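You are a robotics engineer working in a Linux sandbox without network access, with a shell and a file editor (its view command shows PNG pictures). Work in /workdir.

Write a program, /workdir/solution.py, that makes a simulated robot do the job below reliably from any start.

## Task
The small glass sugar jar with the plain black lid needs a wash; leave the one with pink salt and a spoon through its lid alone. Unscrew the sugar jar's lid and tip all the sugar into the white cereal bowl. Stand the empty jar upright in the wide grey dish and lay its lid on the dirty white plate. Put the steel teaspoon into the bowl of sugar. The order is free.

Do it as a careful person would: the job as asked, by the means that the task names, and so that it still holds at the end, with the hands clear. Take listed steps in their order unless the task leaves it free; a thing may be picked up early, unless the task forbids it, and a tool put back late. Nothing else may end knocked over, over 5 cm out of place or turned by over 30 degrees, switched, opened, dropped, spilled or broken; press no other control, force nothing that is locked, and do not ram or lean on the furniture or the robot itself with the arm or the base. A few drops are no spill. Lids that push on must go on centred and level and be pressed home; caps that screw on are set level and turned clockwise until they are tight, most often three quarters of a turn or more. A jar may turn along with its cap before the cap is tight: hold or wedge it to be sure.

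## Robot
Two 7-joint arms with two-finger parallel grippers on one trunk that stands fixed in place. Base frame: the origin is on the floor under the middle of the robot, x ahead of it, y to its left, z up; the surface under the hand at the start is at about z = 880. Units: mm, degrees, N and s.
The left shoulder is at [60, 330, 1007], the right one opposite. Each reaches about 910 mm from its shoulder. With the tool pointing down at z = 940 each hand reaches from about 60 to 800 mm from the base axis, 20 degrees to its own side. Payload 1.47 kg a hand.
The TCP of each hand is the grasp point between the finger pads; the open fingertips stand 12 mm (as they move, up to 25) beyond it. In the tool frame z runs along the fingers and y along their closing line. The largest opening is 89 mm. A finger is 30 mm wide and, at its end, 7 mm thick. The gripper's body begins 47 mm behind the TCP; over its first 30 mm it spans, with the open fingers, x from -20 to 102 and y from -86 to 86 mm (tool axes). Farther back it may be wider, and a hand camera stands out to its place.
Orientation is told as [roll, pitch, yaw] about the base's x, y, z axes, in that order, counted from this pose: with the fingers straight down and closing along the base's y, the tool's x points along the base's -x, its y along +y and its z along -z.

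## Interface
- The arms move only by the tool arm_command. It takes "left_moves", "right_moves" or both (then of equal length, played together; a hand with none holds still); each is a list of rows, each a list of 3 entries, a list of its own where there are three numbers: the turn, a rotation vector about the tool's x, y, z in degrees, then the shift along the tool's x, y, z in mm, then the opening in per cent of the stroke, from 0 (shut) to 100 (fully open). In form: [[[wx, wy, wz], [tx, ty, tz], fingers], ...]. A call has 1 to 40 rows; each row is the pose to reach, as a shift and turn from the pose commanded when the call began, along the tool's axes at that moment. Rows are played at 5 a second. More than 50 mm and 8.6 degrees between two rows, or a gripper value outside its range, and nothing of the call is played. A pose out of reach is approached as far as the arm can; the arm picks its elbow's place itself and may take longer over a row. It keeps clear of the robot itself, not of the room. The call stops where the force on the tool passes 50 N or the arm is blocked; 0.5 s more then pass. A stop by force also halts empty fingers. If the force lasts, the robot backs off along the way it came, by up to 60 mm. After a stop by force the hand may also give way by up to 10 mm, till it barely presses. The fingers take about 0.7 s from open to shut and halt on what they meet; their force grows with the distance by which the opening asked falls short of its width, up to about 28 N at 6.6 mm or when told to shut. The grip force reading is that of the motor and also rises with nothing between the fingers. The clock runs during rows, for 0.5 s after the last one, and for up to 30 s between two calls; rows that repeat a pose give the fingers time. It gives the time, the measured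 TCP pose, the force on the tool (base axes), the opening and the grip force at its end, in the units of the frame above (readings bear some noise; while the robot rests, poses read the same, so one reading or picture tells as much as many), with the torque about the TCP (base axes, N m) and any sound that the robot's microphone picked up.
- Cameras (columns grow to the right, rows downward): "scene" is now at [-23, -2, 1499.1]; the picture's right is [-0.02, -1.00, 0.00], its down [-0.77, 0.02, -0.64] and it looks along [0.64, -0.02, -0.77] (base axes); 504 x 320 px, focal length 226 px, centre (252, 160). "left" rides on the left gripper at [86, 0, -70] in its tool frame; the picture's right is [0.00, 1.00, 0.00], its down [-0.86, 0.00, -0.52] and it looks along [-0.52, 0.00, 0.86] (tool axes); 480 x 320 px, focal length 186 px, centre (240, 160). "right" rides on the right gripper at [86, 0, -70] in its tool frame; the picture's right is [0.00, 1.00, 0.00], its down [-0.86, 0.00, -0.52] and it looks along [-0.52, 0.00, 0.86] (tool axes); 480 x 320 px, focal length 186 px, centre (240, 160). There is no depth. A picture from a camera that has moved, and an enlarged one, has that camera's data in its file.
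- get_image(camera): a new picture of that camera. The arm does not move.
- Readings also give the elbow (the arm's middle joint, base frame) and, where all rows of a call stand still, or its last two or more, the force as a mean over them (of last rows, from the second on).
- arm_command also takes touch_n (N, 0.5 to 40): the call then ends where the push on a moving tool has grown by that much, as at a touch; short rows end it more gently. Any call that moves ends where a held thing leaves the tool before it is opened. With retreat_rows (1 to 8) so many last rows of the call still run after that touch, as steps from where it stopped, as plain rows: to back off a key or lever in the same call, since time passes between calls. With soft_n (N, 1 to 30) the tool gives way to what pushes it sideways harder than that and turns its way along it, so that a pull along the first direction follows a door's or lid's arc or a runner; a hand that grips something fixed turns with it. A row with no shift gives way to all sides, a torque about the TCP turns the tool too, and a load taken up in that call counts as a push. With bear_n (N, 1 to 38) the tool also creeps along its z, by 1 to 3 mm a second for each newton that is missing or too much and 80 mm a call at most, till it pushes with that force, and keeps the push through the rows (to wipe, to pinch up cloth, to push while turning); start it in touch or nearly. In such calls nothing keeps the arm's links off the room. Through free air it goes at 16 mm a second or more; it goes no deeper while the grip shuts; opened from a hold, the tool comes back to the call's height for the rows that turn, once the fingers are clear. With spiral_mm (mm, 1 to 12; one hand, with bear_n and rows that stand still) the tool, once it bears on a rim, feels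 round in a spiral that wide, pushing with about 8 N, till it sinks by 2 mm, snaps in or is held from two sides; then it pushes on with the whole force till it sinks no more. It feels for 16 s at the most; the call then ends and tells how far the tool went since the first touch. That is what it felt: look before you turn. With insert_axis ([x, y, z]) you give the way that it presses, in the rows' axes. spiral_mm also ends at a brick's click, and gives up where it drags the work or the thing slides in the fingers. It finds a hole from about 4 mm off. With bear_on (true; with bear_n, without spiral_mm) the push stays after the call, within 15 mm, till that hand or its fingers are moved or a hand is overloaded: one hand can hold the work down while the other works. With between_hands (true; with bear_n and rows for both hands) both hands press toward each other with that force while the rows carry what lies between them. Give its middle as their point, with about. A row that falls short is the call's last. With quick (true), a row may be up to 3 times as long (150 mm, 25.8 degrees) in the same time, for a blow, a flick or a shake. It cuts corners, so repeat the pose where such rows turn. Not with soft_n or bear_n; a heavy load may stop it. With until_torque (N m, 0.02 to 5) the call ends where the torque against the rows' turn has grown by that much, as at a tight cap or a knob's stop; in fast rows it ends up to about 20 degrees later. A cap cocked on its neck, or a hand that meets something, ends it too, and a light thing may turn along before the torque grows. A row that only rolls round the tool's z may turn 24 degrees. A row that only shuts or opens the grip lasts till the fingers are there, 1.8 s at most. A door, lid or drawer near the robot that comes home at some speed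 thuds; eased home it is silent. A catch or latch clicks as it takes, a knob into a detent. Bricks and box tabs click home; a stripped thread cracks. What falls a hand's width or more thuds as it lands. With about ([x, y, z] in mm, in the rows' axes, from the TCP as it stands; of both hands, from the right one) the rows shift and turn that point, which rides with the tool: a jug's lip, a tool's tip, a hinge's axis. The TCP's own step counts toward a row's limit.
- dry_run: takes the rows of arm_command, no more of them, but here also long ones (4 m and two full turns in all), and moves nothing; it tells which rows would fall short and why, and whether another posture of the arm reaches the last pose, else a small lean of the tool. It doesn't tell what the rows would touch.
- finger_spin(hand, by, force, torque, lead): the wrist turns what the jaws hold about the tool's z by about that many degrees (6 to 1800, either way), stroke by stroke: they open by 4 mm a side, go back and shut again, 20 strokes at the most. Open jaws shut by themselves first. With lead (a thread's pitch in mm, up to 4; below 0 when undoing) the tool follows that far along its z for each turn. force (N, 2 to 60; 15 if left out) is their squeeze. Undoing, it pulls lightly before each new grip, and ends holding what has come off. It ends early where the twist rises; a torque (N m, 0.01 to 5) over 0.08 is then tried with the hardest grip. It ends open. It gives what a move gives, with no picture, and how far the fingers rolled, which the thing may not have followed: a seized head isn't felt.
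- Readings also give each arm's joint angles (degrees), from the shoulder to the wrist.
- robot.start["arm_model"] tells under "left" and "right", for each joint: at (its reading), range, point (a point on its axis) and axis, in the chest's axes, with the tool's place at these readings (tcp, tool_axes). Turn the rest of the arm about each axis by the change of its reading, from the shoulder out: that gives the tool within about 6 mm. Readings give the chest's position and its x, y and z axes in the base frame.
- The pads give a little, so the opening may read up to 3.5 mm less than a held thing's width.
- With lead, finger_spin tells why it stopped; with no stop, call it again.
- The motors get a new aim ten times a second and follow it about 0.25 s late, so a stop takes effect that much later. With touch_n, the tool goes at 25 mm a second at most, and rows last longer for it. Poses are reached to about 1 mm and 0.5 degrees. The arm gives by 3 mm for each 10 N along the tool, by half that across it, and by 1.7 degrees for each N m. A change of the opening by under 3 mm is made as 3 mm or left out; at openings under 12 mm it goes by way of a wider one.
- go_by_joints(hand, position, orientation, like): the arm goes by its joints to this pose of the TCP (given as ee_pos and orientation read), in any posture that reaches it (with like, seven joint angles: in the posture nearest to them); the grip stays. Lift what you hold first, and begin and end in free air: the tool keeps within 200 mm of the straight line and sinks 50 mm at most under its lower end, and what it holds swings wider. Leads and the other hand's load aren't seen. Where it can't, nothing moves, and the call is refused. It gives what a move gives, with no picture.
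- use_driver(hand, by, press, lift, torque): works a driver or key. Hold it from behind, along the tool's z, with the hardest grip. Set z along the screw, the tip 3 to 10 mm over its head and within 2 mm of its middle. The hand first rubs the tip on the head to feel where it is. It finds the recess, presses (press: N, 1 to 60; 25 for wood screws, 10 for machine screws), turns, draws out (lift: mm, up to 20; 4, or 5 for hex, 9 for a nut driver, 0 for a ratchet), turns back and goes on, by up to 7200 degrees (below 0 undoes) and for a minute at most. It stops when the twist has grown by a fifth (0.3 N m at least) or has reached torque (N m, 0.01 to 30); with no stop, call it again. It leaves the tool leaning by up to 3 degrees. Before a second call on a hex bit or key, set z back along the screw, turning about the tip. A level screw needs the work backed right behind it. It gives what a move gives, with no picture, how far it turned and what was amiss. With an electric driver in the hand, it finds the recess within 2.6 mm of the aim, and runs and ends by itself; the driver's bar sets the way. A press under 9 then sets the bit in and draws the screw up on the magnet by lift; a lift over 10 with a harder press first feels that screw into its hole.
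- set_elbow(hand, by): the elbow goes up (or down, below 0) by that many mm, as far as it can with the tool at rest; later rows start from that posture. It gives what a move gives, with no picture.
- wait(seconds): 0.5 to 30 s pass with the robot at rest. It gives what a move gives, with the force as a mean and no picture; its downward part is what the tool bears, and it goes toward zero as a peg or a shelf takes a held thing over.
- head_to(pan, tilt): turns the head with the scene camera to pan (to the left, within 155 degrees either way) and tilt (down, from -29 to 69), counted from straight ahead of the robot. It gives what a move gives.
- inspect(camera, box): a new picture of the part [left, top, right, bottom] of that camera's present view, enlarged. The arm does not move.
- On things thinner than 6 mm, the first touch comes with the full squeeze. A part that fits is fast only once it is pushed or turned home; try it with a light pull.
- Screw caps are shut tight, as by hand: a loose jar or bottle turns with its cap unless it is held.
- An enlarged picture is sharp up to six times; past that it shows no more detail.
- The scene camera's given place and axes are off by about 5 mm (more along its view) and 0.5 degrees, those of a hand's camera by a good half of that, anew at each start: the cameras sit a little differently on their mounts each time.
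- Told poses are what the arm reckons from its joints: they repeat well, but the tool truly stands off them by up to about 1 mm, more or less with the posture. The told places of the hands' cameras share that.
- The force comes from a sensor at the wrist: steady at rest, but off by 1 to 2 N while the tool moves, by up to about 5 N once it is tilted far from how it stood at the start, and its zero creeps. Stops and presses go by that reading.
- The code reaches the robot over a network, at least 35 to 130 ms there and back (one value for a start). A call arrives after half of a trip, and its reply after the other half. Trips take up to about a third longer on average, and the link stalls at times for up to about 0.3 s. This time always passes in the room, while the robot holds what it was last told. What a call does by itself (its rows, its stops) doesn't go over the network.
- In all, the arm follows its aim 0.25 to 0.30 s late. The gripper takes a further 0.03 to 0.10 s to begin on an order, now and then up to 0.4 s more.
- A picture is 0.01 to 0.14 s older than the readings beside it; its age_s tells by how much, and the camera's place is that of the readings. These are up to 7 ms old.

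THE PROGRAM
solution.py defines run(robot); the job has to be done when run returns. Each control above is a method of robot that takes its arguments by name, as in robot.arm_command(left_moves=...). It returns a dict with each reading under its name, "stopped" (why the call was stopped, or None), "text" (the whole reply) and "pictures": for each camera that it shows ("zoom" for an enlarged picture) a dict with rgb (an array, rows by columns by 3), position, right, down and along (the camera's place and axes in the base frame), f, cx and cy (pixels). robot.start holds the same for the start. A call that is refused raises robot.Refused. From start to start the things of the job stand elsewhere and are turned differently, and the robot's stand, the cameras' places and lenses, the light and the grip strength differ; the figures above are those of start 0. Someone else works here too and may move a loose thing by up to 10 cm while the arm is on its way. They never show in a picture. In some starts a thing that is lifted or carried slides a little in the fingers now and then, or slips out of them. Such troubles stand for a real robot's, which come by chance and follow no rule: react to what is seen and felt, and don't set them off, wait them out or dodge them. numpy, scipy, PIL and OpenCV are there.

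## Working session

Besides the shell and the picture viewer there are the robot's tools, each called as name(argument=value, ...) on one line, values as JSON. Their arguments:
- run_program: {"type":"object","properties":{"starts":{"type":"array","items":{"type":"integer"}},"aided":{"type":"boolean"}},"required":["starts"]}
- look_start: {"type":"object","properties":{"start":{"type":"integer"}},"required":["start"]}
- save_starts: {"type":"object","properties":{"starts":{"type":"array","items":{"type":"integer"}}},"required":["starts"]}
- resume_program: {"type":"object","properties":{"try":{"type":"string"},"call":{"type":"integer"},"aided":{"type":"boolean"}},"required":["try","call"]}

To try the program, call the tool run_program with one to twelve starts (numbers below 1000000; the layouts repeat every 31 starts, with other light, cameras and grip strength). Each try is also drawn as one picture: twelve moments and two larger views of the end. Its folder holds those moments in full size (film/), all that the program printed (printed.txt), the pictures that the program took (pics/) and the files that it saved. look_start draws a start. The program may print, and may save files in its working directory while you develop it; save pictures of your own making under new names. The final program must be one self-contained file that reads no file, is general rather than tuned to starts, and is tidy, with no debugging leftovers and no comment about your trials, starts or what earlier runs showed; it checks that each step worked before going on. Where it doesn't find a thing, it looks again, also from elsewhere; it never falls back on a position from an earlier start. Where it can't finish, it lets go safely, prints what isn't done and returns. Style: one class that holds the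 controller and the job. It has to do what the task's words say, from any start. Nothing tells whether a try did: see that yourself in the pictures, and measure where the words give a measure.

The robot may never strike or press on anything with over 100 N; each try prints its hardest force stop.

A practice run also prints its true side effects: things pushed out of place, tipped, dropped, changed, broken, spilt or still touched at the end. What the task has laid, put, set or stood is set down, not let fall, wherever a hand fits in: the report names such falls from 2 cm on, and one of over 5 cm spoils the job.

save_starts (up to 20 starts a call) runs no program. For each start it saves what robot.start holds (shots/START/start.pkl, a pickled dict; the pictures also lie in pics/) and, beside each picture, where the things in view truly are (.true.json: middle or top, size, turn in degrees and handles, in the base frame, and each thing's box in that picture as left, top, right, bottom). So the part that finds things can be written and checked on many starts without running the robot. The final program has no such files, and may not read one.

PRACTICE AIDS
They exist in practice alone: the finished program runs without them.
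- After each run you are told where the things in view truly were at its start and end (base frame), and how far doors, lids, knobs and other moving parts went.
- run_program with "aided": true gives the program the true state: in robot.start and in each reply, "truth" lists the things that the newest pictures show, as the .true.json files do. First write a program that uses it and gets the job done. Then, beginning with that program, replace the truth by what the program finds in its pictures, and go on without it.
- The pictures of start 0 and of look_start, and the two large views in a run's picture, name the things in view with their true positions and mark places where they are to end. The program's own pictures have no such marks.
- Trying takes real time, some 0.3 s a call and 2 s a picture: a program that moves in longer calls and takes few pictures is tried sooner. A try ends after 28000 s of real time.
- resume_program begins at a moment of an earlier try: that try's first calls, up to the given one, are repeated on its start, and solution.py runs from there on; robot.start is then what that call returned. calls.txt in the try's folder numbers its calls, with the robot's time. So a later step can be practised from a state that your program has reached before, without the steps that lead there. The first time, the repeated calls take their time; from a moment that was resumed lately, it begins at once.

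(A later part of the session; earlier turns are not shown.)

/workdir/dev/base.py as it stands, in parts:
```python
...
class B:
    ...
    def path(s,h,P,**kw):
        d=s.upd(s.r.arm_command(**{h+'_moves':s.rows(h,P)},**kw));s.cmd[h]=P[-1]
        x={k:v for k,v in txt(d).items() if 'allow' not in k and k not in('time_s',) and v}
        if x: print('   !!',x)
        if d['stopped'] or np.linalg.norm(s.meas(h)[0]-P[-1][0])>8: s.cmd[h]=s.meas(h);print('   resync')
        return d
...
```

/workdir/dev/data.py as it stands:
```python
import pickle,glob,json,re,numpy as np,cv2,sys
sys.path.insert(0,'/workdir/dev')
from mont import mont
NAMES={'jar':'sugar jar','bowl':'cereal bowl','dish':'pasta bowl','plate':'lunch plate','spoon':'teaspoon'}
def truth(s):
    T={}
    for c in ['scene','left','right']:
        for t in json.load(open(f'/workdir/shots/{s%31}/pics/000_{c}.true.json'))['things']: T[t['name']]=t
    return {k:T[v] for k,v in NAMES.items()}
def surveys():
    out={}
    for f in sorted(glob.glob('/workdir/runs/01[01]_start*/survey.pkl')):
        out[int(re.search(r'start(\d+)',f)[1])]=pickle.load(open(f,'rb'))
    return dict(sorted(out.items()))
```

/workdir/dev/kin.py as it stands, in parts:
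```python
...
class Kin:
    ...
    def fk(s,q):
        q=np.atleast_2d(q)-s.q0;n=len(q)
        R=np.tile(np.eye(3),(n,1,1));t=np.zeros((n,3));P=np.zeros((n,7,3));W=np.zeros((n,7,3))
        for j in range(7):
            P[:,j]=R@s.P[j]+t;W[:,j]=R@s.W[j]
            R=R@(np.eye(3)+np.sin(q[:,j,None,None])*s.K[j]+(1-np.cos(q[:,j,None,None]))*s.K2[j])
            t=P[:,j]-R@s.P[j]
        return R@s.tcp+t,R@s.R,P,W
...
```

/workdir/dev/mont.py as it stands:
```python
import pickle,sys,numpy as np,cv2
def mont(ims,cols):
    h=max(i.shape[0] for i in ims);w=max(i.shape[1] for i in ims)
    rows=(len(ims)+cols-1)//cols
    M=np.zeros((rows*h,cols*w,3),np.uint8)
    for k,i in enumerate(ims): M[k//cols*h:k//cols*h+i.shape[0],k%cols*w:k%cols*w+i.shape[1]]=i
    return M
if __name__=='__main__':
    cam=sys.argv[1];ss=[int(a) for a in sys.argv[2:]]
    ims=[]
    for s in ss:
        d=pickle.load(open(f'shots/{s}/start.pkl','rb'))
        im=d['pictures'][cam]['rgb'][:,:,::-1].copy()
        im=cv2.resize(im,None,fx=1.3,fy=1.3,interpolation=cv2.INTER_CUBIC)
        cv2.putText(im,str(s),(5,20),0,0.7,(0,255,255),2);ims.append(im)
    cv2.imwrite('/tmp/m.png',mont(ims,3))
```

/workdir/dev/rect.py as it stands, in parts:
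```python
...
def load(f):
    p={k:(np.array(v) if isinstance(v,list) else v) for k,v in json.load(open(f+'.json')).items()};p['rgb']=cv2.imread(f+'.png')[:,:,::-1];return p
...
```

View /workdir/runs/006_start7/film.png

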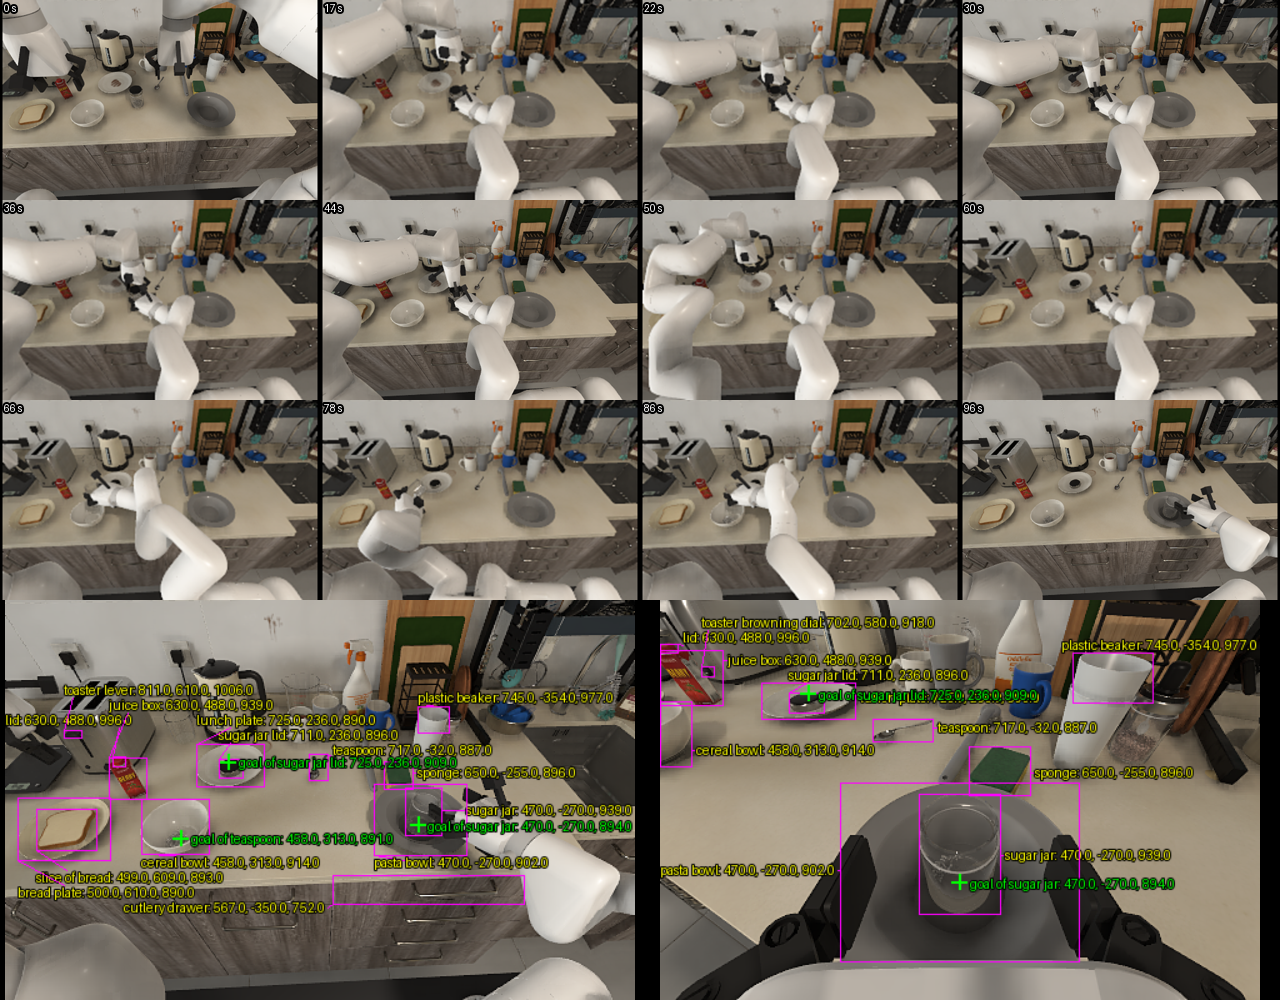

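```bash
cd /workdir; python - <<'E'
import sys;sys.path.insert(0,'dev')
from data import *
for s in range(31):
    T=truth(s);st=pickle.load(open(f'shots/{s}/start.pkl','rb'))
    print(s,st['head pan, tilt'],{k:[round(x) for x in v['centre'][:2]] for k,v in T.items()},round(T['spoon']['yaw']))
print(json.dumps(json.load(open('shots/0/pics/000_scene.true.json'))['things'][:30])[:6000])
print(st['arm_model'])
E
ls runs/006_start7/pics
```

```text
0 [-1.4, 50.2] {'jar': [351, -84], 'bowl': [371, 103], 'dish': [388, -315], 'plate': [601, 284], 'spoon': [697, -52]} 115
1 [-12.8, 53.2] {'jar': [607, -54], 'bowl': [316, 156], 'dish': [351, -406], 'plate': [593, 208], 'spoon': [604, -167]} 175
2 [1.9, 54.2] {'jar': [677, 38], 'bowl': [424, 248], 'dish': [383, -297], 'plate': [655, 300], 'spoon': [661, -109]} -6
3 [-16.4, 47.2] {'jar': [631, -77], 'bowl': [408, 107], 'dish': [527, -548], 'plate': [660, 165], 'spoon': [653, -180]} -178
4 [-24.3, 53.0] {'jar': [294, -153], 'bowl': [476, -91], 'dish': [341, -376], 'plate': [547, 165], 'spoon': [623, -137]} -106
5 [-13.5, 40.7] {'jar': [468, -6], 'bowl': [628, 11], 'dish': [451, -431], 'plate': [705, 250], 'spoon': [700, -147]} 29
6 [-14.5, 63.4] {'jar': [335, -144], 'bowl': [380, 55], 'dish': [378, -343], 'plate': [598, 232], 'spoon': [554, -58]} -84
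7 [-2.6, 46.1] {'jar': [551, 94], 'bowl': [458, 313], 'dish': [470, -270], 'plate': [725, 236], 'spoon': [717, -32]} 157
8 [-5.5, 53.1] {'jar': [620, -96], 'bowl': [459, 116], 'dish': [464, -447], 'plate': [722, 260], 'spoon': [680, -172]} 2
9 [-4.4, 38.1] {'jar': [482, -200], 'bowl': [577, 52], 'dish': [498, -588], 'plate': [705, 250], 'spoon': [745, -77]} -126
10 [-8.7, 47.0] {'jar': [528, 34], 'bowl': [465, 253], 'dish': [441, -250], 'plate': [697, 277], 'spoon': [656, -24]} -58
11 [-17.6, 51.9] {'jar': [362, -35], 'bowl': [384, 145], 'dish': [479, -575], 'plate': [625, 172], 'spoon': [677, -82]} 63
12 [-14.1, 42.3] {'jar': [562, -144], 'bowl': [520, 16], 'dish': [470, -370], 'plate': [705, 250], 'spoon': [680, -163]} -130
13 [-24.1, 39.3] {'jar': [439, -113], 'bowl': [713, -53], 'dish': [495, -548], 'plate': [755, 200], 'spoon': [758, -219]} 178
14 [-11.4, 49.5] {'jar': [388, -167], 'bowl': [385, 221], 'dish': [358, -464], 'plate': [605, 250], 'spoon': [531, -22]} -105
15 [-23.9, 52.5] {'jar': [421, -80], 'bowl': [687, -86], 'dish': [457, -436], 'plate': [604, 153], 'spoon': [639, -233]} 167
16 [-11.9, 51.2] {'jar': [549, 61], 'bowl': [320, 257], 'dish': [354, -453], 'plate': [605, 300], 'spoon': [622, -61]} -76
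17 [-19.6, 56.7] {'jar': [415, -138], 'bowl': [417, 156], 'dish': [450, -580], 'plate': [705, 250], 'spoon': [718, -139]} 13
18 [-14.9, 40.8] {'jar': [345, -175], 'bowl': [591, 53], 'dish': [408, -529], 'plate': [655, 250], 'spoon': [570, -152]} 120
19 [-22.9, 52.1] {'jar': [449, -82], 'bowl': [598, -105], 'dish': [505, -658], 'plate': [747, 172], 'spoon': [783, -65]} -22
20 [-11.2, 48.9] {'jar': [287, -113], 'bowl': [347, 71], 'dish': [340, -383], 'plate': [605, 300], 'spoon': [557, -125]} 149
21 [-13.7, 42.4] {'jar': [365, -28], 'bowl': [594, 112], 'dish': [424, -508], 'plate': [614, 343], 'spoon': [680, -72]} 46
22 [-21.8, 40.4] {'jar': [404, -132], 'bowl': [523, 38], 'dish': [454, -454], 'plate': [705, 250], 'spoon': [675, -102]} -69
23 [-4.3, 42.1] {'jar': [466, -67], 'bowl': [509, 173], 'dish': [489, -420], 'plate': [755, 250], 'spoon': [721, -80]} 95
24 [-20.0, 53.3] {'jar': [558, -133], 'bowl': [405, -78], 'dish': [398, -549], 'plate': [605, 250], 'spoon': [580, -222]} 2
25 [-15.5, 60.8] {'jar': [332, -95], 'bowl': [535, 68], 'dish': [420, -320], 'plate': [655, 300], 'spoon': [631, -69]} -14
26 [-10.2, 44.8] {'jar': [303, -10], 'bowl': [511, 95], 'dish': [435, -436], 'plate': [512, 318], 'spoon': [635, -53]} 1
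27 [34.8, 42.5] {'jar': [505, 329], 'bowl': [242, 537], 'dish': [832, 38], 'plate': [357, 781], 'spoon': [667, 507]} -33
28 [-13.3, 44.0] {'jar': [456, -65], 'bowl': [744, 6], 'dish': [479, -403], 'plate': [752, 221], 'spoon': [705, -216]} 4
29 [-12.1, 45.2] {'jar': [449, -300], 'bowl': [467, 63], 'dish': [491, -533], 'plate': [685, 197], 'spoon': [661, -111]} 153
30 [-12.5, 55.0] {'jar': [322, -111], 'bowl': [315, 64], 'dish': [324, -385], 'plate': [568, 179], 'spoon': [614, -227]} 25
[{"name": "sugar jar", "centre": [351.0, -84.0, 932.0], "size": [66.0, 66.0, 105.0], "yaw": 153.0, "tilt": 0, "foot_top_z": [880.0, 985.0], "box": [263, 177, 287, 200]}, {"name": "cereal bowl", "centre": [371.0, 103.0, 914.0], "size": [150.0, 148.0, 68.0], "yaw": -64.0, "tilt": 0, "foot_top_z": [880.0, 948.0], "box": [186, 156, 237, 200]}, {"name": "pasta bowl", "centre": [388.0, -315.0, 902.0], "size": [230.0, 226.0, 45.0], "yaw": -170.0, "tilt": 0, "foot_top_z": [880.0, 925.0], "box": [310, 145, 387, 205]}, {"name": "sugar jar lid", "centre": [351.0, -84.0, 981.0], "size": [68.0, 68.0, 20.0], "yaw": 153.0, "tilt": 0, "foot_top_z": [971.0, 991.0], "box": [264, 162, 289, 185]}, {"name": "lunch plate", "centre": [601.0, 284.0, 890.0], "size": [200.0, 197.0, 20.0], "yaw": -6.0, "tilt": 0, "foot_top_z": [880.0, 900.0], "box": [142, 116, 197, 154]}, {"name": "teaspoon", "centre": [697.0, -52.0, 887.0], "size": [140.0, 29.0, 14.0], "yaw": 115.0, "tilt": 0, "foot_top_z": [880.0, 894.0], "handles": [[705.0, -70.0, 887.0]], "box": [243, 114, 273, 124]}]
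{'left': {'at': [18.81, 15.61, 22.66, 51.52, -6.5, 113.87, -141.89], 'range': [[-175.0, 175.0], [-116.0, 118.0], [-175.0, 175.0], [-3.0, 181.0], [-175.0, 175.0], [-95.0, 178.0], [-175.0, 175.0]], 'point': [[60.0, 330.0, 0.0], [60.0, 330.0, 0.0], [134.6, 304.6, 282.2], [172.3, 270.4, 269.2], [399.7, 103.4, 478.2], [399.7, 103.4, 478.2], [459.5, 56.5, 381.3]], 'axis': [[0.0, 0.0, -1.0], [0.3225, 0.9466, 0.0], [-0.2547, 0.0868, -0.9631], [0.6488, 0.7538, -0.1037], [-0.7198, 0.5638, -0.4049], [0.6167, 0.7872, -0.0002], [0.0, 0.0003, 1.0]], 'slides': [False, False, False, False, False, False, False], 'tcp': [459.5, 56.5, 231.5], 'tool_axes': [[-1.0, -0.0005, 0.0], [-0.0005, 1.0, -0.0003], [0.0, -0.0003, -1.0]]}, 'right': {'at': [74.74, -24.81, -29.25, 80.0, -13.94, 121.02, -139.55], 'range': [[-175.0, 175.0], [-116.0, 118.0], [-175.0, 175.0], [-3.0, 181.0], [-175.0, 175.0], [-95.0, 178.0], [-175.0, 175.0]], 'point': [[60.0, -330.0, 0.0], [60.0, -330.0, 0.0], [27.6, -448.6, 266.0], [63.3, -415.2, 285.2], [268.5, -264.4, 527.0], [268.5, -264.4, 527.0], [326.6, -215.0, 430.2]], 'axis': [[0.0, 0.0, 1.0], [-0.9647, 0.2632, 0.0], [-0.1104, -0.4048, 0.9077], [-0.725, 0.6575, 0.205], [0.6503, 0.5556, 0.5181], [-0.649, 0.7608, -0.0012], [0.0032, 0.0012, -1.0]], 'slides': [False, False, False, False, False, False, False], 'tcp': [327.1, -214.8, 280.4], 'tool_axes': [[-1.0, -0.0004, -0.0032], [-0.0004, 1.0, 0.0012], [0.0032, 0.0012, -1.0]]}}
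000_left.json
000_left.png
000_right.json
000_right.png
000_scene.json
000_scene.png
005_right.json
005_right.png
008_right.json
008_right.png
011_left.json
011_left.png
026_scene.json
026_scene.png
027_zoom.json
027_zoom.png
043_scene.json
043_scene.png
044_zoom.json
044_zoom.png
047_left.json
047_left.png
048_right.json
048_right.png
056_left.json
056_left.png
057_zoom.json
057_zoom.png
064_right.json
064_right.png
069_left.json
069_left.png
070_zoom.json
070_zoom.png
073_left.json
073_left.png
074_zoom.json
074_zoom.png
076_left.json
076_left.png
077_zoom.json
077_zoom.png
079_left.json
079_left.png
080_zoom.json
080_zoom.png
083_left.json
083_left.png
084_zoom.json
084_zoom.png
086_left.json
086_left.png
087_zoom.json
087_zoom.png
089_left.json
089_left.png
090_zoom.json
090_zoom.png
091_right.json
091_right.png
095_left.json
095_left.png
096_zoom.json
096_zoom.png
098_right.json
098_right.png
104_right.json
104_right.png
```

```bash
cd /workdir; grep -E "^(q|GJ)" runs/006_start7/printed.txt | cut -c1-230; python - <<'E'
import sys,pickle,re;sys.path.insert(0,'dev')
from kin import *
st=pickle.load(open('shots/7/start.pkl','rb'));K={h[0]:Kin(st,h) for h in('left','right')}
for l in open('runs/006_start7/printed.txt'):
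    m=re.search(r' q (\[.*\])',l)
    if m:
        q=np.radians(eval(m[1]));p,R,P,W=K[l.split()[1]].fk(q);print(l.split()[1],m[1],p[0].round(),'E',P[0,3].round(),'W',P[0,5].round(),'J7',P[0,6].round())
print(K['r'].fk(np.radians([0,-35,0,108,0,57,0])))
E
ls runs/006_start7/film runs/004_start0/pics | head -150 | tr '\n' ' '
```

```text
GJ l 3.7 [349.9, 400.2, 1199.8] e [ 45.7 153.8 -35.2] [ 1.000e-01  3.000e-01 -1.599e+02] F [0.1, 0.1, 0.2] T [-0.02, 0.01, 0.0] w 88.7 0.0 q [-13, -28, 0, 104, 0, 104, 7]
GJ r 10.2 [474.6, 27.1, 1053.9] e [  88.    89.3 -144.8] [  93.    34.8 -110.8] F [-0.1, 0.7, -0.1] T [0.01, 0.06, -0.2] w 88.7 0.1 q [111, 65, -100, 144, -28, -72, 78]
q r 14.9 [548.6, 92.1, 936.1] e [-0.2  0.  -0.4] [-0.  -0.   0.2] F [-0.1, 0.3, -0.1] T [0.01, 0.04, -0.14] w 65.6 27.8 q [95, 78, -78, 125, -7, -68, 76]
GJ l 16.8 [551.0, 93.2, 1110.0] e [ 201.  -306.8  -90. ] [  0.1   0.  -39. ] F [0.1, 0.0, 0.0] T [-0.02, 0.0, 0.0] w 88.7 0.1 q [25, 15, 1, 74, 0, 91, 7]
q l 49.6 [710.3, 236.6, 1000.8] e [0.3 0.6 0.8] [0.  0.  0.1] F [0.1, -0.3, 0.1] T [0.03, 0.02, 0.0] w 66.5 26.0 q [9, 42, -1, 52, 1, 87, 8]
q l 52.9 [709.9, 236.0, 905.1] e [0. 0. 0.] [0. 0. 0.] F [0.3, -0.1, 0.7] T [0.03, 0.01, 0.0] w 65.6 25.0 q [9, 41, -1, 68, 1, 71, 8]
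q r 66.4 [492.4, 265.1, 1037.5] e [-0.3 -0.6 -0. ] [-0.2 -0.1 -0.2] F [-0.3, 0.4, -1.8] T [0.03, 0.03, -0.18] w 65.6 28.6 q [95, 63, -81, 97, -36, -54, 87]
q r 68.6 [500.6, 255.0, 1019.9] e [-0.  -0.5 -0. ] [0.3 0.  0. ] F [-0.2, 0.5, -1.8] T [0.02, 0.04, -0.17] w 65.6 28.1 q [101, 70, -95, 88, -69, -40, 82]
q r 70.7 [497.7, 258.7, 1015.4] e [-0.1 -0.4 -0.1] [ 0.1 -0.3  0.1] F [0.1, 0.4, -1.5] T [0.01, 0.11, -0.13] w 65.6 27.6 q [102, 75, -100, 79, -88, -36, 90]
q r 72.4 [493.8, 264.0, 1015.9] e [ 0.1 -0.4  0.2] [ 0.1 -0.3  0.1] F [-0.1, 0.4, -1.8] T [0.04, 0.05, -0.13] w 65.6 27.9 q [100, 82, -107, 69, -101, -39, 99]
q r 74.0 [489.7, 268.3, 1015.2] e [-0.4 -0.7 -1.2] [ 0.1 -0.1  0.2] F [-0.1, 0.5, -1.8] T [0.02, 0.08, -0.14] w 65.6 28.0 q [98, 86, -112, 62, -106, -42, 103]
q r 76.0 [485.8, 273.4, 1020.4] e [-0.1 -0.9 -0.5] [-0.  -0.1  0.2] F [0.0, 0.0, -1.4] T [0.03, 0.12, -0.07] w 65.6 28.0 q [94, 92, -122, 55, -105, -47, 104]
q r 78.1 [481.4, 279.8, 1024.1] e [ 0.1 -0.4 -0.1] [ 0.  -0.2 -0.1] F [-0.2, 0.1, -1.4] T [0.03, 0.12, -0.09] w 65.6 27.7 q [84, 99, -151, 45, -88, -59, 106]
q r 79.8 [476.4, 285.1, 1025.6] e [-0.1 -1.3 -0.6] [ 0.1 -0.2  0.1] F [-0.1, 0.5, -1.6] T [0.02, 0.1, -0.14] w 65.6 28.0 q [81, 96, -156, 31, -94, -60, 110]
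q r 81.0 [475.2, 284.9, 1026.1] e [0. 0. 0.] [0. 0. 0.] F [0.0, 0.4, -1.5] T [0.03, 0.1, -0.11] w 65.6 28.0 q [80, 95, -159, 27, -93, -61, 111]
q r 90.2 [467.9, -270.9, 1031.4] e [-0.3 -0.1 -0.1] [ 0.2  0.1 -0. ] F [-0.2, 0.7, -1.3] T [-0.02, 0.08, -0.17] w 65.6 27.6 q [89, 29, -115, 164, -56, -80, 39]
q r 92.9 [468.4, -270.8, 958.9] e [0. 0. 0.] [0. 0. 0.] F [-0.2, 0.6, 0.1] T [-0.06, 0.1, -0.15] w 65.3 26.8 q [50, 24, -67, 167, -42, -87, 19]
q r 95.5 [415.2, -295.8, 1024.7] e [-0.7 -0.5  0.3] [-0.1 -0.4  0. ] F [0.3, 0.4, 0.0] T [-0.02, 0.08, -0.13] w 88.4 0.1 q [24, -41, -61, 178, -66, -34, 4]
l [-13, -28, 0, 104, 0, 104, 7] [ 351.  397. 1202.] E [ -29.  310. 1290.] W [ 277.  380. 1448.] J7 [ 351.  397. 1351.]
r [111, 65, -100, 144, -28, -72, 78] [ 475.   30. 1059.] E [  14.  -67. 1139.] W [ 339. -188. 1083.] J7 [ 364.  -67. 1083.]
r [95, 78, -78, 125, -7, -68, 76] [549.  93. 941.] E [  86.  -38. 1057.] W [ 413. -126.  964.] J7 [438.  -5. 966.]
l [25, 15, 1, 74, 0, 91, 7] [ 549.   92. 1113.] E [ 174.  276. 1276.] W [ 481.  127. 1360.] J7 [ 549.   93. 1263.]
l [9, 42, -1, 52, 1, 87, 8] [706. 232. 995.] E [ 292.  294. 1190.] W [ 636.  244. 1243.] J7 [ 709.  232. 1145.]
l [9, 41, -1, 68, 1, 71, 8] [710. 233. 909.] E [ 289.  295. 1194.] W [ 635.  245. 1155.] J7 [ 710.  234. 1058.]
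r [95, 63, -81, 97, -36, -54, 87] [ 490.  268. 1043.] E [  89.  -62. 1133.] W [ 427.   24. 1100.] J7 [ 413.  145. 1080.]
r [101, 70, -95, 88, -69, -40, 82] [ 502.  255. 1020.] E [  59.  -51. 1112.] W [ 377.   86. 1170.] J7 [ 395.  170. 1082.]
r [102, 75, -100, 79, -88, -36, 90] [ 500.  258. 1021.] E [  52.  -45. 1092.] W [ 336.  141. 1182.] J7 [ 380.  189. 1078.]
r [100, 82, -107, 69, -101, -39, 99] [ 498.  259. 1020.] E [  59.  -38. 1063.] W [ 303.  189. 1175.] J7 [ 368.  204. 1071.]
r [98, 86, -112, 62, -106, -42, 103] [ 491.  267. 1021.] E [  68.  -35. 1047.] W [ 281.  219. 1163.] J7 [ 358.  216. 1066.]
r [94, 92, -122, 55, -105, -47, 104] [ 490.  270. 1017.] E [  84.  -34. 1025.] W [ 265.  244. 1141.] J7 [ 352.  227. 1055.]
r [84, 99, -151, 45, -88, -59, 106] [ 480.  280. 1027.] E [ 116.  -38. 1007.] W [ 240.  270. 1122.] J7 [ 338.  241. 1053.]
r [81, 96, -156, 31, -94, -60, 110] [ 475.  285. 1024.] E [ 127.  -41. 1024.] W [ 225.  290. 1089.] J7 [ 331.  249. 1041.]
r [80, 95, -159, 27, -93, -61, 111] [ 472.  286. 1021.] E [ 130.  -42. 1030.] W [ 221.  294. 1081.] J7 [ 327.  251. 1037.]
r [89, 29, -115, 164, -56, -80, 39] [ 468. -271. 1034.] E [ 110. -208. 1274.] W [ 259. -423. 1039.] J7 [ 337. -333. 1072.]
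r [50, 24, -67, 167, -42, -87, 19] [ 469. -273.  958.] E [ 186. -255. 1266.] W [ 245. -403.  953.] J7 [ 337. -334.  997.]
r [24, -41, -61, 178, -66, -34, 4] [ 416. -293. 1030.] E [ -80. -442. 1245.] W [ 186. -410. 1017.] J7 [ 285. -356. 1067.]
(array([[ 477.62202301, -329.95738474, 1350.96770481]]), array([[[ 6.42668047e-01, -2.45120458e-04,  7.66144761e-01],
        [-8.75621479e-05, -1.00000001e+00, -2.46483267e-04],
        [ 7.66144786e-01,  9.12998936e-05, -6.42668028e-01]]]), array([[[  59.934     , -330.012     , 1007.        ],
        [  59.934     , -330.012     , 1007.        ],
        [-108.18349901, -329.93853919, 1247.02187642],
        [ -65.18312942, -329.99778717, 1277.12727151],
        [ 239.74645928, -330.03202313, 1451.3888533 ],
        [ 239.74645928, -330.03202313, 1451.3888533 ],
        [ 362.86313374, -329.99050435, 1447.25086136]]]), array([[[ 0.00000000e+00,  0.00000000e+00,  1.00000000e+00],
        [ 2.42090234e-04,  9.99999971e-01,  0.00000000e+00],
        [-5.73604793e-01,  1.62244269e-04,  8.19132172e-01],
        [ 1.83025927e-04,  9.99999983e-01,  1.29942465e-05],
        [ 9.56263500e-01, -1.82801436e-04,  2.92506555e-01],
        [ 2.19538340e-04,  9.99999967e-01, -1.33311480e-04],
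        [ 7.66144742e-01, -2.46483261e-04, -6.42668012e-01]]]))
runs/004_start0/pics: 000_left.json 000_left.png 000_right.json 000_right.png 000_scene.json 000_scene.png 034_left.json 034_left.png 035_zoom.json 035_zoom.png 036_right.json 036_right.png 041_left.json 041_left.png 042_zoom.json 042_zoom.png 045_left.json 045_left.png 046_zoom.json 046_zoom.png 049_left.json 049_left.png 050_zoom.json 050_zoom.png 052_left.json 052_left.png 053_zoom.json 053_zoom.png 055_left.json 055_left.png 056_zoom.json 056_zoom.png 057_left.json 057_left.png 058_zoom.json 058_zoom.png 059_scene.json 059_scene.png  runs/006_start7/film: 00_0s.png 01_17s.png 02_22s.png 03_30s.png 04_36s.png 05_44s.png 06_50s.png 07_60s.png 08_66s.png 09_78s.png 10_86s.png 11_96s.png 
```

```bash
mkdir -p /workdir/src; cd /workdir/src; cat > a_head.py <<'E'
"""Empty the sugar jar into the cereal bowl, then put jar, lid and teaspoon in their places.

One hand holds the jar from the side while the other unscrews the lid from above. Every move is
first rehearsed on a model of the arms. Lengths are in mm and angles in degrees.
"""
from types import SimpleNamespace

import cv2
import numpy as np
from scipy import ndimage
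from scipy.spatial.transform import Rotation

HANDS = ("left", "right")
OTHER = {"left": "right", "right": "left"}
SIDE = {"left": 1, "right": -1}
UP = np.array([0.0, 0.0, 1.0])
TOOL_DOWN = np.diag([-1.0, 1.0, -1.0])
COUNTER = 880.0
STROKE = 89.0

# Round things: radius of the floor, radius and height of the rim, height of the floor.
SHAPES = {
    "bowl": (40, 75, 68, 9),
    "dish": (50, 115, 45, 6),
    "plate": (60, 100, 20, 6),
    "jar": (0, 34, 111, 111),
    "lid": (0, 34, 20, 20),
}
JAR_WIDTH, JAR_HEIGHT, LID_TOP = 66.0, 105.0, 111.0
LID_GRIP = 19.0
SPOON_GRIP = 12.0

# Side grips on the jar (pitch of the hand, height over the foot). The low one leaves room for the
# other hand on the lid; the high one keeps the hand over the rims of bowl and dish.
LOW_GRIP, HIGH_GRIP = (10.0, 56.0), (18.0, 76.0)
JAR_DEPTH = 4.0

# The robot as balls (x, y, z, radius). Those of a finger count y from its pad.
FINGER_BALLS = np.array([(9, 4, 12, 7), (-9, 4, 12, 7), (0, 9, -12, 15), (0, 22, -42, 16), (0, 30, -62, 15)], float)
HAND_BALLS = np.array([(3, 27, -72, 27), (3, -27, -72, 27), (0, 14, -110, 39), (0, -14, -110, 39), (0, 0, -150, 45),
                       (-44, 0, -97, 18), (-44, 0, -113, 18), (93, 0, -85, 23), (62, 0, -108, 17),
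                       (0, 0, -195, 41), (0, 0, -240, 42), (0, 0, -270, 42)], float)
ARM_RADII = np.array([55, 55, 52, 50, 50, 55, 68, 62, 62, 62], float)
TRUNK_BALLS = np.array([(-70, 0, z, 85) for z in range(950, 1451, 100)] + [(-40, 0, 1500, 100)], float)
JOINT_LOW = np.array([-155, -98, -155, 38, -155, -77, -155], float)
JOINT_HIGH = np.array([155, 100, 155, 160, 155, 138, 155], float)
GOOD, BEARABLE = 12.0, 45.0


def turn(vector):
    """Rotation matrices of rotation vectors."""
    return Rotation.from_rotvec(vector, degrees=True).as_matrix()


def turn_between(start, end):
    """Rotation vectors, in base axes, that take one orientation to the other."""
    step = end @ np.swapaxes(start, -1, -2)
    sine = (step[..., [2, 0, 1], [1, 2, 0]] - step[..., [1, 2, 0], [2, 0, 1]]) / 2
    size = np.linalg.norm(sine, axis=-1, keepdims=True) + 1e-12
    cosine = (np.trace(step, axis1=-2, axis2=-1)[..., None] - 1) / 2
    return sine / size * np.degrees(np.arctan2(size, cosine))


def along(length, direction=UP):
    """Vectors of the given lengths in a direction."""
    return np.asarray(length, float)[..., None] * direction


def level(heading):
    """Horizontal unit vectors."""
    angle = np.radians(heading)
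    return np.stack([np.cos(angle), np.sin(angle), np.zeros_like(angle)], -1)


def bearing(vector):
    """Heading of vectors, seen from above."""
    return np.degrees(np.arctan2(vector[..., 1], vector[..., 0]))


def facing(heading, pitch, roll=0.0):
    """Tool orientation with the fingers along a heading, pitched down, and the camera on top."""
    return (turn(along(heading)) @ turn(along(pitch - 90, np.array([0, 1, 0]))) @ TOOL_DOWN
            @ turn(along(180 + roll)))


def apart(one, other):
    """Horizontal distance."""
    return np.linalg.norm((one - other)[..., :2], axis=-1)


def between(start, end, step, angle):
    """Poses that lead straight from one pose to another in steps no larger than given."""
    shift, spin = end[0] - start[0], turn_between(start[1], end[1])
    count = int(np.ceil(max(np.linalg.norm(shift, axis=-1).max() / step,
                            np.linalg.norm(spin, axis=-1).max() / angle, 1)))
    return [(start[0] + shift * k / count, turn(spin * k / count) @ start[1]) for k in range(1, count + 1)]


class Job:
    """Controls both arms and does the job. A step that goes wrong raises RuntimeError."""

    def __init__(self, robot):
        self.robot = robot
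        self.state = dict(robot.start)
        self.random = np.random.default_rng(0)
        self.arms = {hand: self.arm_model(hand) for hand in HANDS}
        self.aim = {hand: self.pose(hand) for hand in HANDS}
        self.opening = {hand: STROKE for hand in HANDS}
        self.held = {hand: None for hand in HANDS}
        self.ahead = robot.start["head pan, tilt"][0]
        self.at = {}
        self.spoon_heading = 0.0
        self.room = None
        self.opened = self.poured = False

E
cat > b_model.py <<'E'
    # ------------------------------------------------------------------ model of the arms

    def arm_model(self, hand):
        model = self.state["arm_model"][hand]
        axes, chest = np.array(self.state["chest axes"]).T, np.array(self.state["chest position"])
        spin = np.array(model["axis"]) @ axes.T
        spin /= np.linalg.norm(spin, axis=1, keepdims=True)
        return SimpleNamespace(zero=np.array(model["at"]), range=np.array(model["range"]), axes=spin,
                               points=np.array(model["point"]) @ axes.T + chest,
                               cross=np.array([np.cross(np.eye(3), axis) for axis in spin]),
                               tcp=axes @ model["tcp"] + chest, tool=axes @ np.array(model["tool_axes"]).T)

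    def forward(self, hand, joints):
        """TCP, tool axes, joint points and joint axes for each row of joint angles."""
        arm = self.arms[hand]
        angles = np.radians(np.atleast_2d(joints) - arm.zero)[..., None, None]
        spin, shift = np.tile(np.eye(3), (len(angles), 1, 1)), 0.0
        points, axes = np.empty((2, len(angles), 7, 3))
        for j, cross in enumerate(arm.cross):
            points[:, j], axes[:, j] = spin @ arm.points[j] + shift, spin @ arm.axes[j]
            spin = spin @ (np.eye(3) + np.sin(angles[:, j]) * cross + (1 - np.cos(angles[:, j])) * (cross @ cross))
            shift = points[:, j] - spin @ arm.points[j]
        return spin @ arm.tcp + shift, spin @ arm.tool, points, axes

    def inverse(self, hand, joints, pose, steps):
        """Go toward a pose with the least joint motion, as the arm does in its rows."""
        limits = self.arms[hand].range
        for _ in range(steps):
            tcp, tool, points, axes = self.forward(hand, joints)
            error = np.c_[pose[0] - tcp, 250 * np.radians(turn_between(tool, pose[1]))]
            jacobian = np.concatenate([np.cross(axes, tcp[:, None] - points), 250 * axes], 2)
            normal = jacobian.transpose(0, 2, 1) @ jacobian + 150 * np.eye(6)
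            change = np.degrees(jacobian @ np.linalg.solve(normal, error[..., None]))[..., 0]
            change /= np.maximum(1, np.abs(change).max(1, keepdims=True) / 25)
            joints = np.clip(joints + change, limits[:, 0] + 3, limits[:, 1] - 3)
        return joints

    def balls(self, hand, joints, opening, load=None):
        """Centres and radii of the balls that stand for arm, hand, fingers and load, in that order."""
        tcp, tool, points, axes = self.forward(hand, joints)
        finger = FINGER_BALLS + (0, opening / 2, 0, 0)
        local = np.vstack([HAND_BALLS, finger, finger * (1, -1, 1, 1)] + ([] if load is None else [load]))
        shoulder, upper, elbow, wrist = (points[:, j] for j in (0, 2, 3, 5))
        forearm = axes[:, 4] * np.sum(axes[:, 4] * (wrist - elbow), 1, keepdims=True)
        arm = [wrist - share * forearm for share in (0, 0.2, 0.4, 0.6, 0.8, 1)] + [elbow]
        arm += [shoulder + share * (upper - shoulder) for share in (0.9, 0.6, 0.3)]
        centres = np.concatenate([np.stack(arm, 1), tcp[:, None] + local[:, :3] @ tool.transpose(0, 2, 1)], 1)
        return centres, np.r_[ARM_RADII, local[:, 3]]

    def crowding(self, hand, joints, opening, load=None, touch=(), partner=None):
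        """Cost of postures: for joints near their limits and for coming near things or the robot.

        touch names what the fingers are meant to come near. partner is the posture of the other
        arm if both hands work on the jar.
        """
        centres, radii = self.balls(hand, joints, opening, load)
        index = np.arange(len(radii))
        in_arm, in_fingers = index < len(ARM_RADII), index >= len(ARM_RADII) + len(HAND_BALLS)
        margin = np.where(in_arm, 18.0, 10.0) if touch else 30.0
        height = centres[..., 2] - COUNTER

        def squeeze(gap, name=None):
            depth = np.maximum(0, 1 - (gap - radii) / margin)
            return 20 * np.sum(depth ** 2 * ~(in_fingers & (name in touch)), 1)

        cost = np.sum((np.maximum(0, np.maximum(JOINT_LOW - joints, joints - JOINT_HIGH)) / 3) ** 2, -1)
        cost = cost + squeeze(height, "counter")
        for name, place in self.at.items():
            if name in SHAPES:
                floor, rim, top, bottom = SHAPES[name]
                out, over = apart(centres, place), centres[..., 2] - place[2]
                share = np.clip((out - floor) / (rim - floor), 0, 1)
                wall = (over - bottom - (top - bottom) * share) * np.cos(np.arctan2(top - bottom, rim - floor))
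                edge = np.hypot(out - rim, np.maximum(0, over - top))
                cost += squeeze(np.where((out < rim) & (over < top + rim - out), np.minimum(wall, edge), edge), name)
        if self.room is not None:
            cost += np.minimum(0.3 * squeeze(self.room(centres)), 0.5 * BEARABLE)

        other = OTHER[hand]
        others, sizes = self.balls(other, self.joints(other) if partner is None else partner, STROKE)
        bases = [(*self.arms[side].points[0] - along(drop), 72) for side in HANDS for drop in (0, 100)]
        body = np.vstack([np.c_[others[0], sizes], TRUNK_BALLS, bases])
        gaps = np.sqrt(np.maximum(0, np.sum(centres ** 2, -1)[..., None] - 2 * centres @ body[:, :3].T
                                  + np.sum(body[:, :3] ** 2, -1))) - body[:, 3]
        gaps[:, len(ARM_RADII) - 3:len(ARM_RADII), -len(bases):] = np.inf
        if partner is not None:
            gaps[:, ~in_arm, len(ARM_RADII):len(sizes)] = np.inf
        return cost + squeeze(gaps.min(2) - 15)

    def plan(self, hand, script, ranges, opening=STROKE, near=None, **scene):
        """Search for the values of a script, and the posture, with which the arm best follows it.

        script(*values) gives key poses and a cost of its own. The result holds the cost, the values
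        and the joint angles at each key pose.
        """
        low, high = np.array(ranges, float).T
        near = self.joints(hand) if near is None else near
        count = 900
        values = self.random.uniform(low, high, (count, len(low)))
        start = script(*values.T)[0][0]
        joints = self.random.uniform((-60, -50, -110, 50, -130, -70, -130), (60, 80, 110, 140, 130, 110, 130), (count, 7))
        joints[:, 0] -= SIDE[hand] * bearing(start[0] - self.arms[hand].points[0])
        joints[:60] = near
        best = None
        for spread in (0.5, 0.2, 0.08, 0):
            poses, cost = script(*values.T)
            joints = self.inverse(hand, joints, poses[0], 16 if best is None else 6)
            cost = cost + np.sum(((joints - near) / 100) ** 2, 1) + np.sum((joints[:, ::2] / 150) ** 2, 1)
            keys, worst = [], 0.0
            for last, key in zip(poses[:1] + poses, poses):
                for pose in between(last, key, 60, 20):
                    before, joints = joints, self.inverse(hand, joints, pose, 2)
                    tcp, tool = self.forward(hand, joints)[:2]
                    miss = np.linalg.norm(np.c_[tcp - pose[0], 4 * turn_between(tool, pose[1])], axis=1)
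                    jerk = np.maximum(0, np.abs(joints - before).max(1) - 25)
                    worst = np.maximum(worst, self.crowding(hand, joints, opening, **scene)
                                       + np.maximum(0, miss - 2) ** 2 + (jerk / 3) ** 2)
                keys.append(joints)
            cost += worst
            order = np.argsort(cost)[:20]
            if best is None or cost[order[0]] < best.cost:
                best = SimpleNamespace(hand=hand, cost=cost[order[0]], values=values[order[0]],
                                       keys=[key[order[0]] for key in keys])
            parents = np.repeat(order, 10)
            joints = keys[0][parents] + spread * 60 * self.random.normal(size=(len(parents), 7))
            values = values[parents] + spread * (high - low) / 4 * self.random.normal(size=(len(parents), len(low)))
            values = np.clip(values, low, high)
        return best

    def route(self, hand, goal):
        """Postures that lead through free air to the goal, with a held jar kept upright."""
        start, held = self.joints(hand), self.held[hand]
        shares = np.linspace(0, 1, 7)[1:, None]

        def cost(vias):
            ends = np.concatenate([np.tile(start, (len(vias), 1, 1)), vias, np.tile(goal, (len(vias), 1, 1))], 1)
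            legs = np.diff(ends, axis=1)
            joints = (ends[:, :-1, None] + shares * legs[:, :, None]).reshape(-1, 7)
            each = self.crowding(hand, joints, self.opening[hand], held and held.balls)
            if held and held.name == "jar":
                upright = self.forward(hand, joints)[1][:, 2] @ held.axis
                each += (np.maximum(0, np.degrees(np.arccos(np.clip(upright, -1, 1))) - 15) / 3) ** 2
            return each.reshape(len(vias), -1).mean(1) + np.sum(legs ** 2, (1, 2)) / 4000

        vias = start + np.array([[1 / 3], [2 / 3]]) * (goal - start)
        if cost(vias[None])[0] < 0.5 + np.sum((goal - start) ** 2) / 12000:
            return [goal]
        for spread in (35, 30, 25, 20, 15, 12, 10, 8, 6, 4):
            trials = vias + spread * (self.random.normal(size=(120, 1, 7)) + 0.6 * self.random.normal(size=(120, 2, 7)))
            trials = np.concatenate([vias[None], np.clip(trials, JOINT_LOW, JOINT_HIGH)])
            vias = trials[np.argmin(cost(trials))]
        return [*vias, goal]

E
cat > c_move.py <<'E'
    # ------------------------------------------------------------------ moving

    def note(self, reply):
        self.state.update(reply)
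        return reply

    def pose(self, hand):
        tool = Rotation.from_euler("xyz", self.state[f"{hand}_orientation"], degrees=True).as_matrix() @ TOOL_DOWN
        return np.array(self.state[f"{hand}_ee_pos"]), tool

    def joints(self, hand):
        return np.array(self.state[f"{hand}_joint angles"])

    def force(self, hand):
        return np.array(self.state[f"{hand}_ft_force"])

    def travel(self, hand, goal):
        """Go to a posture by the joints, in short steps so that the arm keeps to the planned way."""
        for _ in range(4):
            if np.abs(goal - self.joints(hand)).max() < 3:
                return
            if all(self.swing(hand, via) for via in self.route(hand, goal)):
                return
        raise RuntimeError(f"the {hand} arm found no way")

    def swing(self, hand, goal):
        start = self.joints(hand)
        count = int(np.abs(goal - start).max() // 45) + 1
        for joints in np.linspace(start, goal, count + 1)[1:]:
            tcp, tool = (part[0] for part in self.forward(hand, joints)[:2])
            angles = Rotation.from_matrix(tool @ TOOL_DOWN).as_euler("xyz", degrees=True)
            try:
                reply = self.note(self.robot.go_by_joints(hand=hand, position=tcp.tolist(), orientation=angles.tolist(),
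                                                          like=joints.tolist()))
            except self.robot.Refused:
                return False
            self.settle(hand, (tcp, tool), reply)
            if reply["stopped"]:
                raise RuntimeError(f"the {hand} arm was stopped: {reply['stopped']}")
            if np.abs(joints - self.joints(hand)).max() > 12:
                return False
        return True

    def settle(self, hand, target, reply):
        """Keep track of the commanded pose, from which rows count, and of what the hand holds."""
        short = np.linalg.norm(self.pose(hand)[0] - target[0]) > 8
        self.aim[hand] = self.pose(hand) if reply["stopped"] or short else target
        held = self.held[hand]
        if held and self.state[f"{hand}_width"] < held.width / 2:
            self.held[hand] = None
            raise RuntimeError(f"the {held.name} slipped out of the {hand} hand")
        return short

    def move(self, hand, *poses, step=30, angle=7, touch=None):
        """Go straight from pose to pose. With touch (N) the move may end early: says if it did."""
        path = [pose for last, key in zip((self.aim[hand],) + poses, poses) for pose in between(last, key, step, angle)]
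        options = {"touch_n": touch} if touch else {}
        for first in range(0, len(path), 40):
            part, (origin, axes) = path[first:first + 40], self.aim[hand]
            rows = [[(turn_between(axes, tool) @ axes).tolist(), ((tcp - origin) @ axes).tolist(),
                     100 * self.opening[hand] / STROKE] for tcp, tool in part]
            reply = self.note(self.robot.arm_command(**{f"{hand}_moves": rows}, **options))
            short = self.settle(hand, part[-1], reply)
            if reply["stopped"] and touch:
                return True
            if reply["stopped"] or short:
                raise RuntimeError(f"the {hand} hand fell short: {reply['stopped'] or 'out of reach'}")
        return False

    def shift(self, hand, offset, **options):
        return self.move(hand, (self.aim[hand][0] + offset, self.aim[hand][1]), **options)

    def fingers(self, hand, opening):
        """Drive the fingers to an opening and give the width at which they halt."""
        self.opening[hand] = opening
        self.note(self.robot.arm_command(**{f"{hand}_moves": [[[0, 0, 0], [0, 0, 0], 100 * opening / STROKE]]}))
        return self.state[f"{hand}_width"]

    def grip(self, hand, name, least, most):
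        width = self.fingers(hand, 0.0)
        if not least < width < most:
            raise RuntimeError(f"the {hand} hand missed the {name}")
        return width

    def release(self, hand, opening=STROKE):
        self.held[hand] = None
        self.fingers(hand, opening)

    def rest_posture(self, hand, heading=None):
        """The hand high up and looking down, by default out of the way on its own side."""
        if heading is None:
            heading = SIDE[hand] * (45 + max(0, SIDE[hand] * self.ahead) / 2)
        return np.array([-SIDE[hand] * heading, -35, 0, 108, 0, 57, 0])

    def park(self, hand):
        self.travel(hand, self.rest_posture(hand))

E
```

```text
(no output)
```

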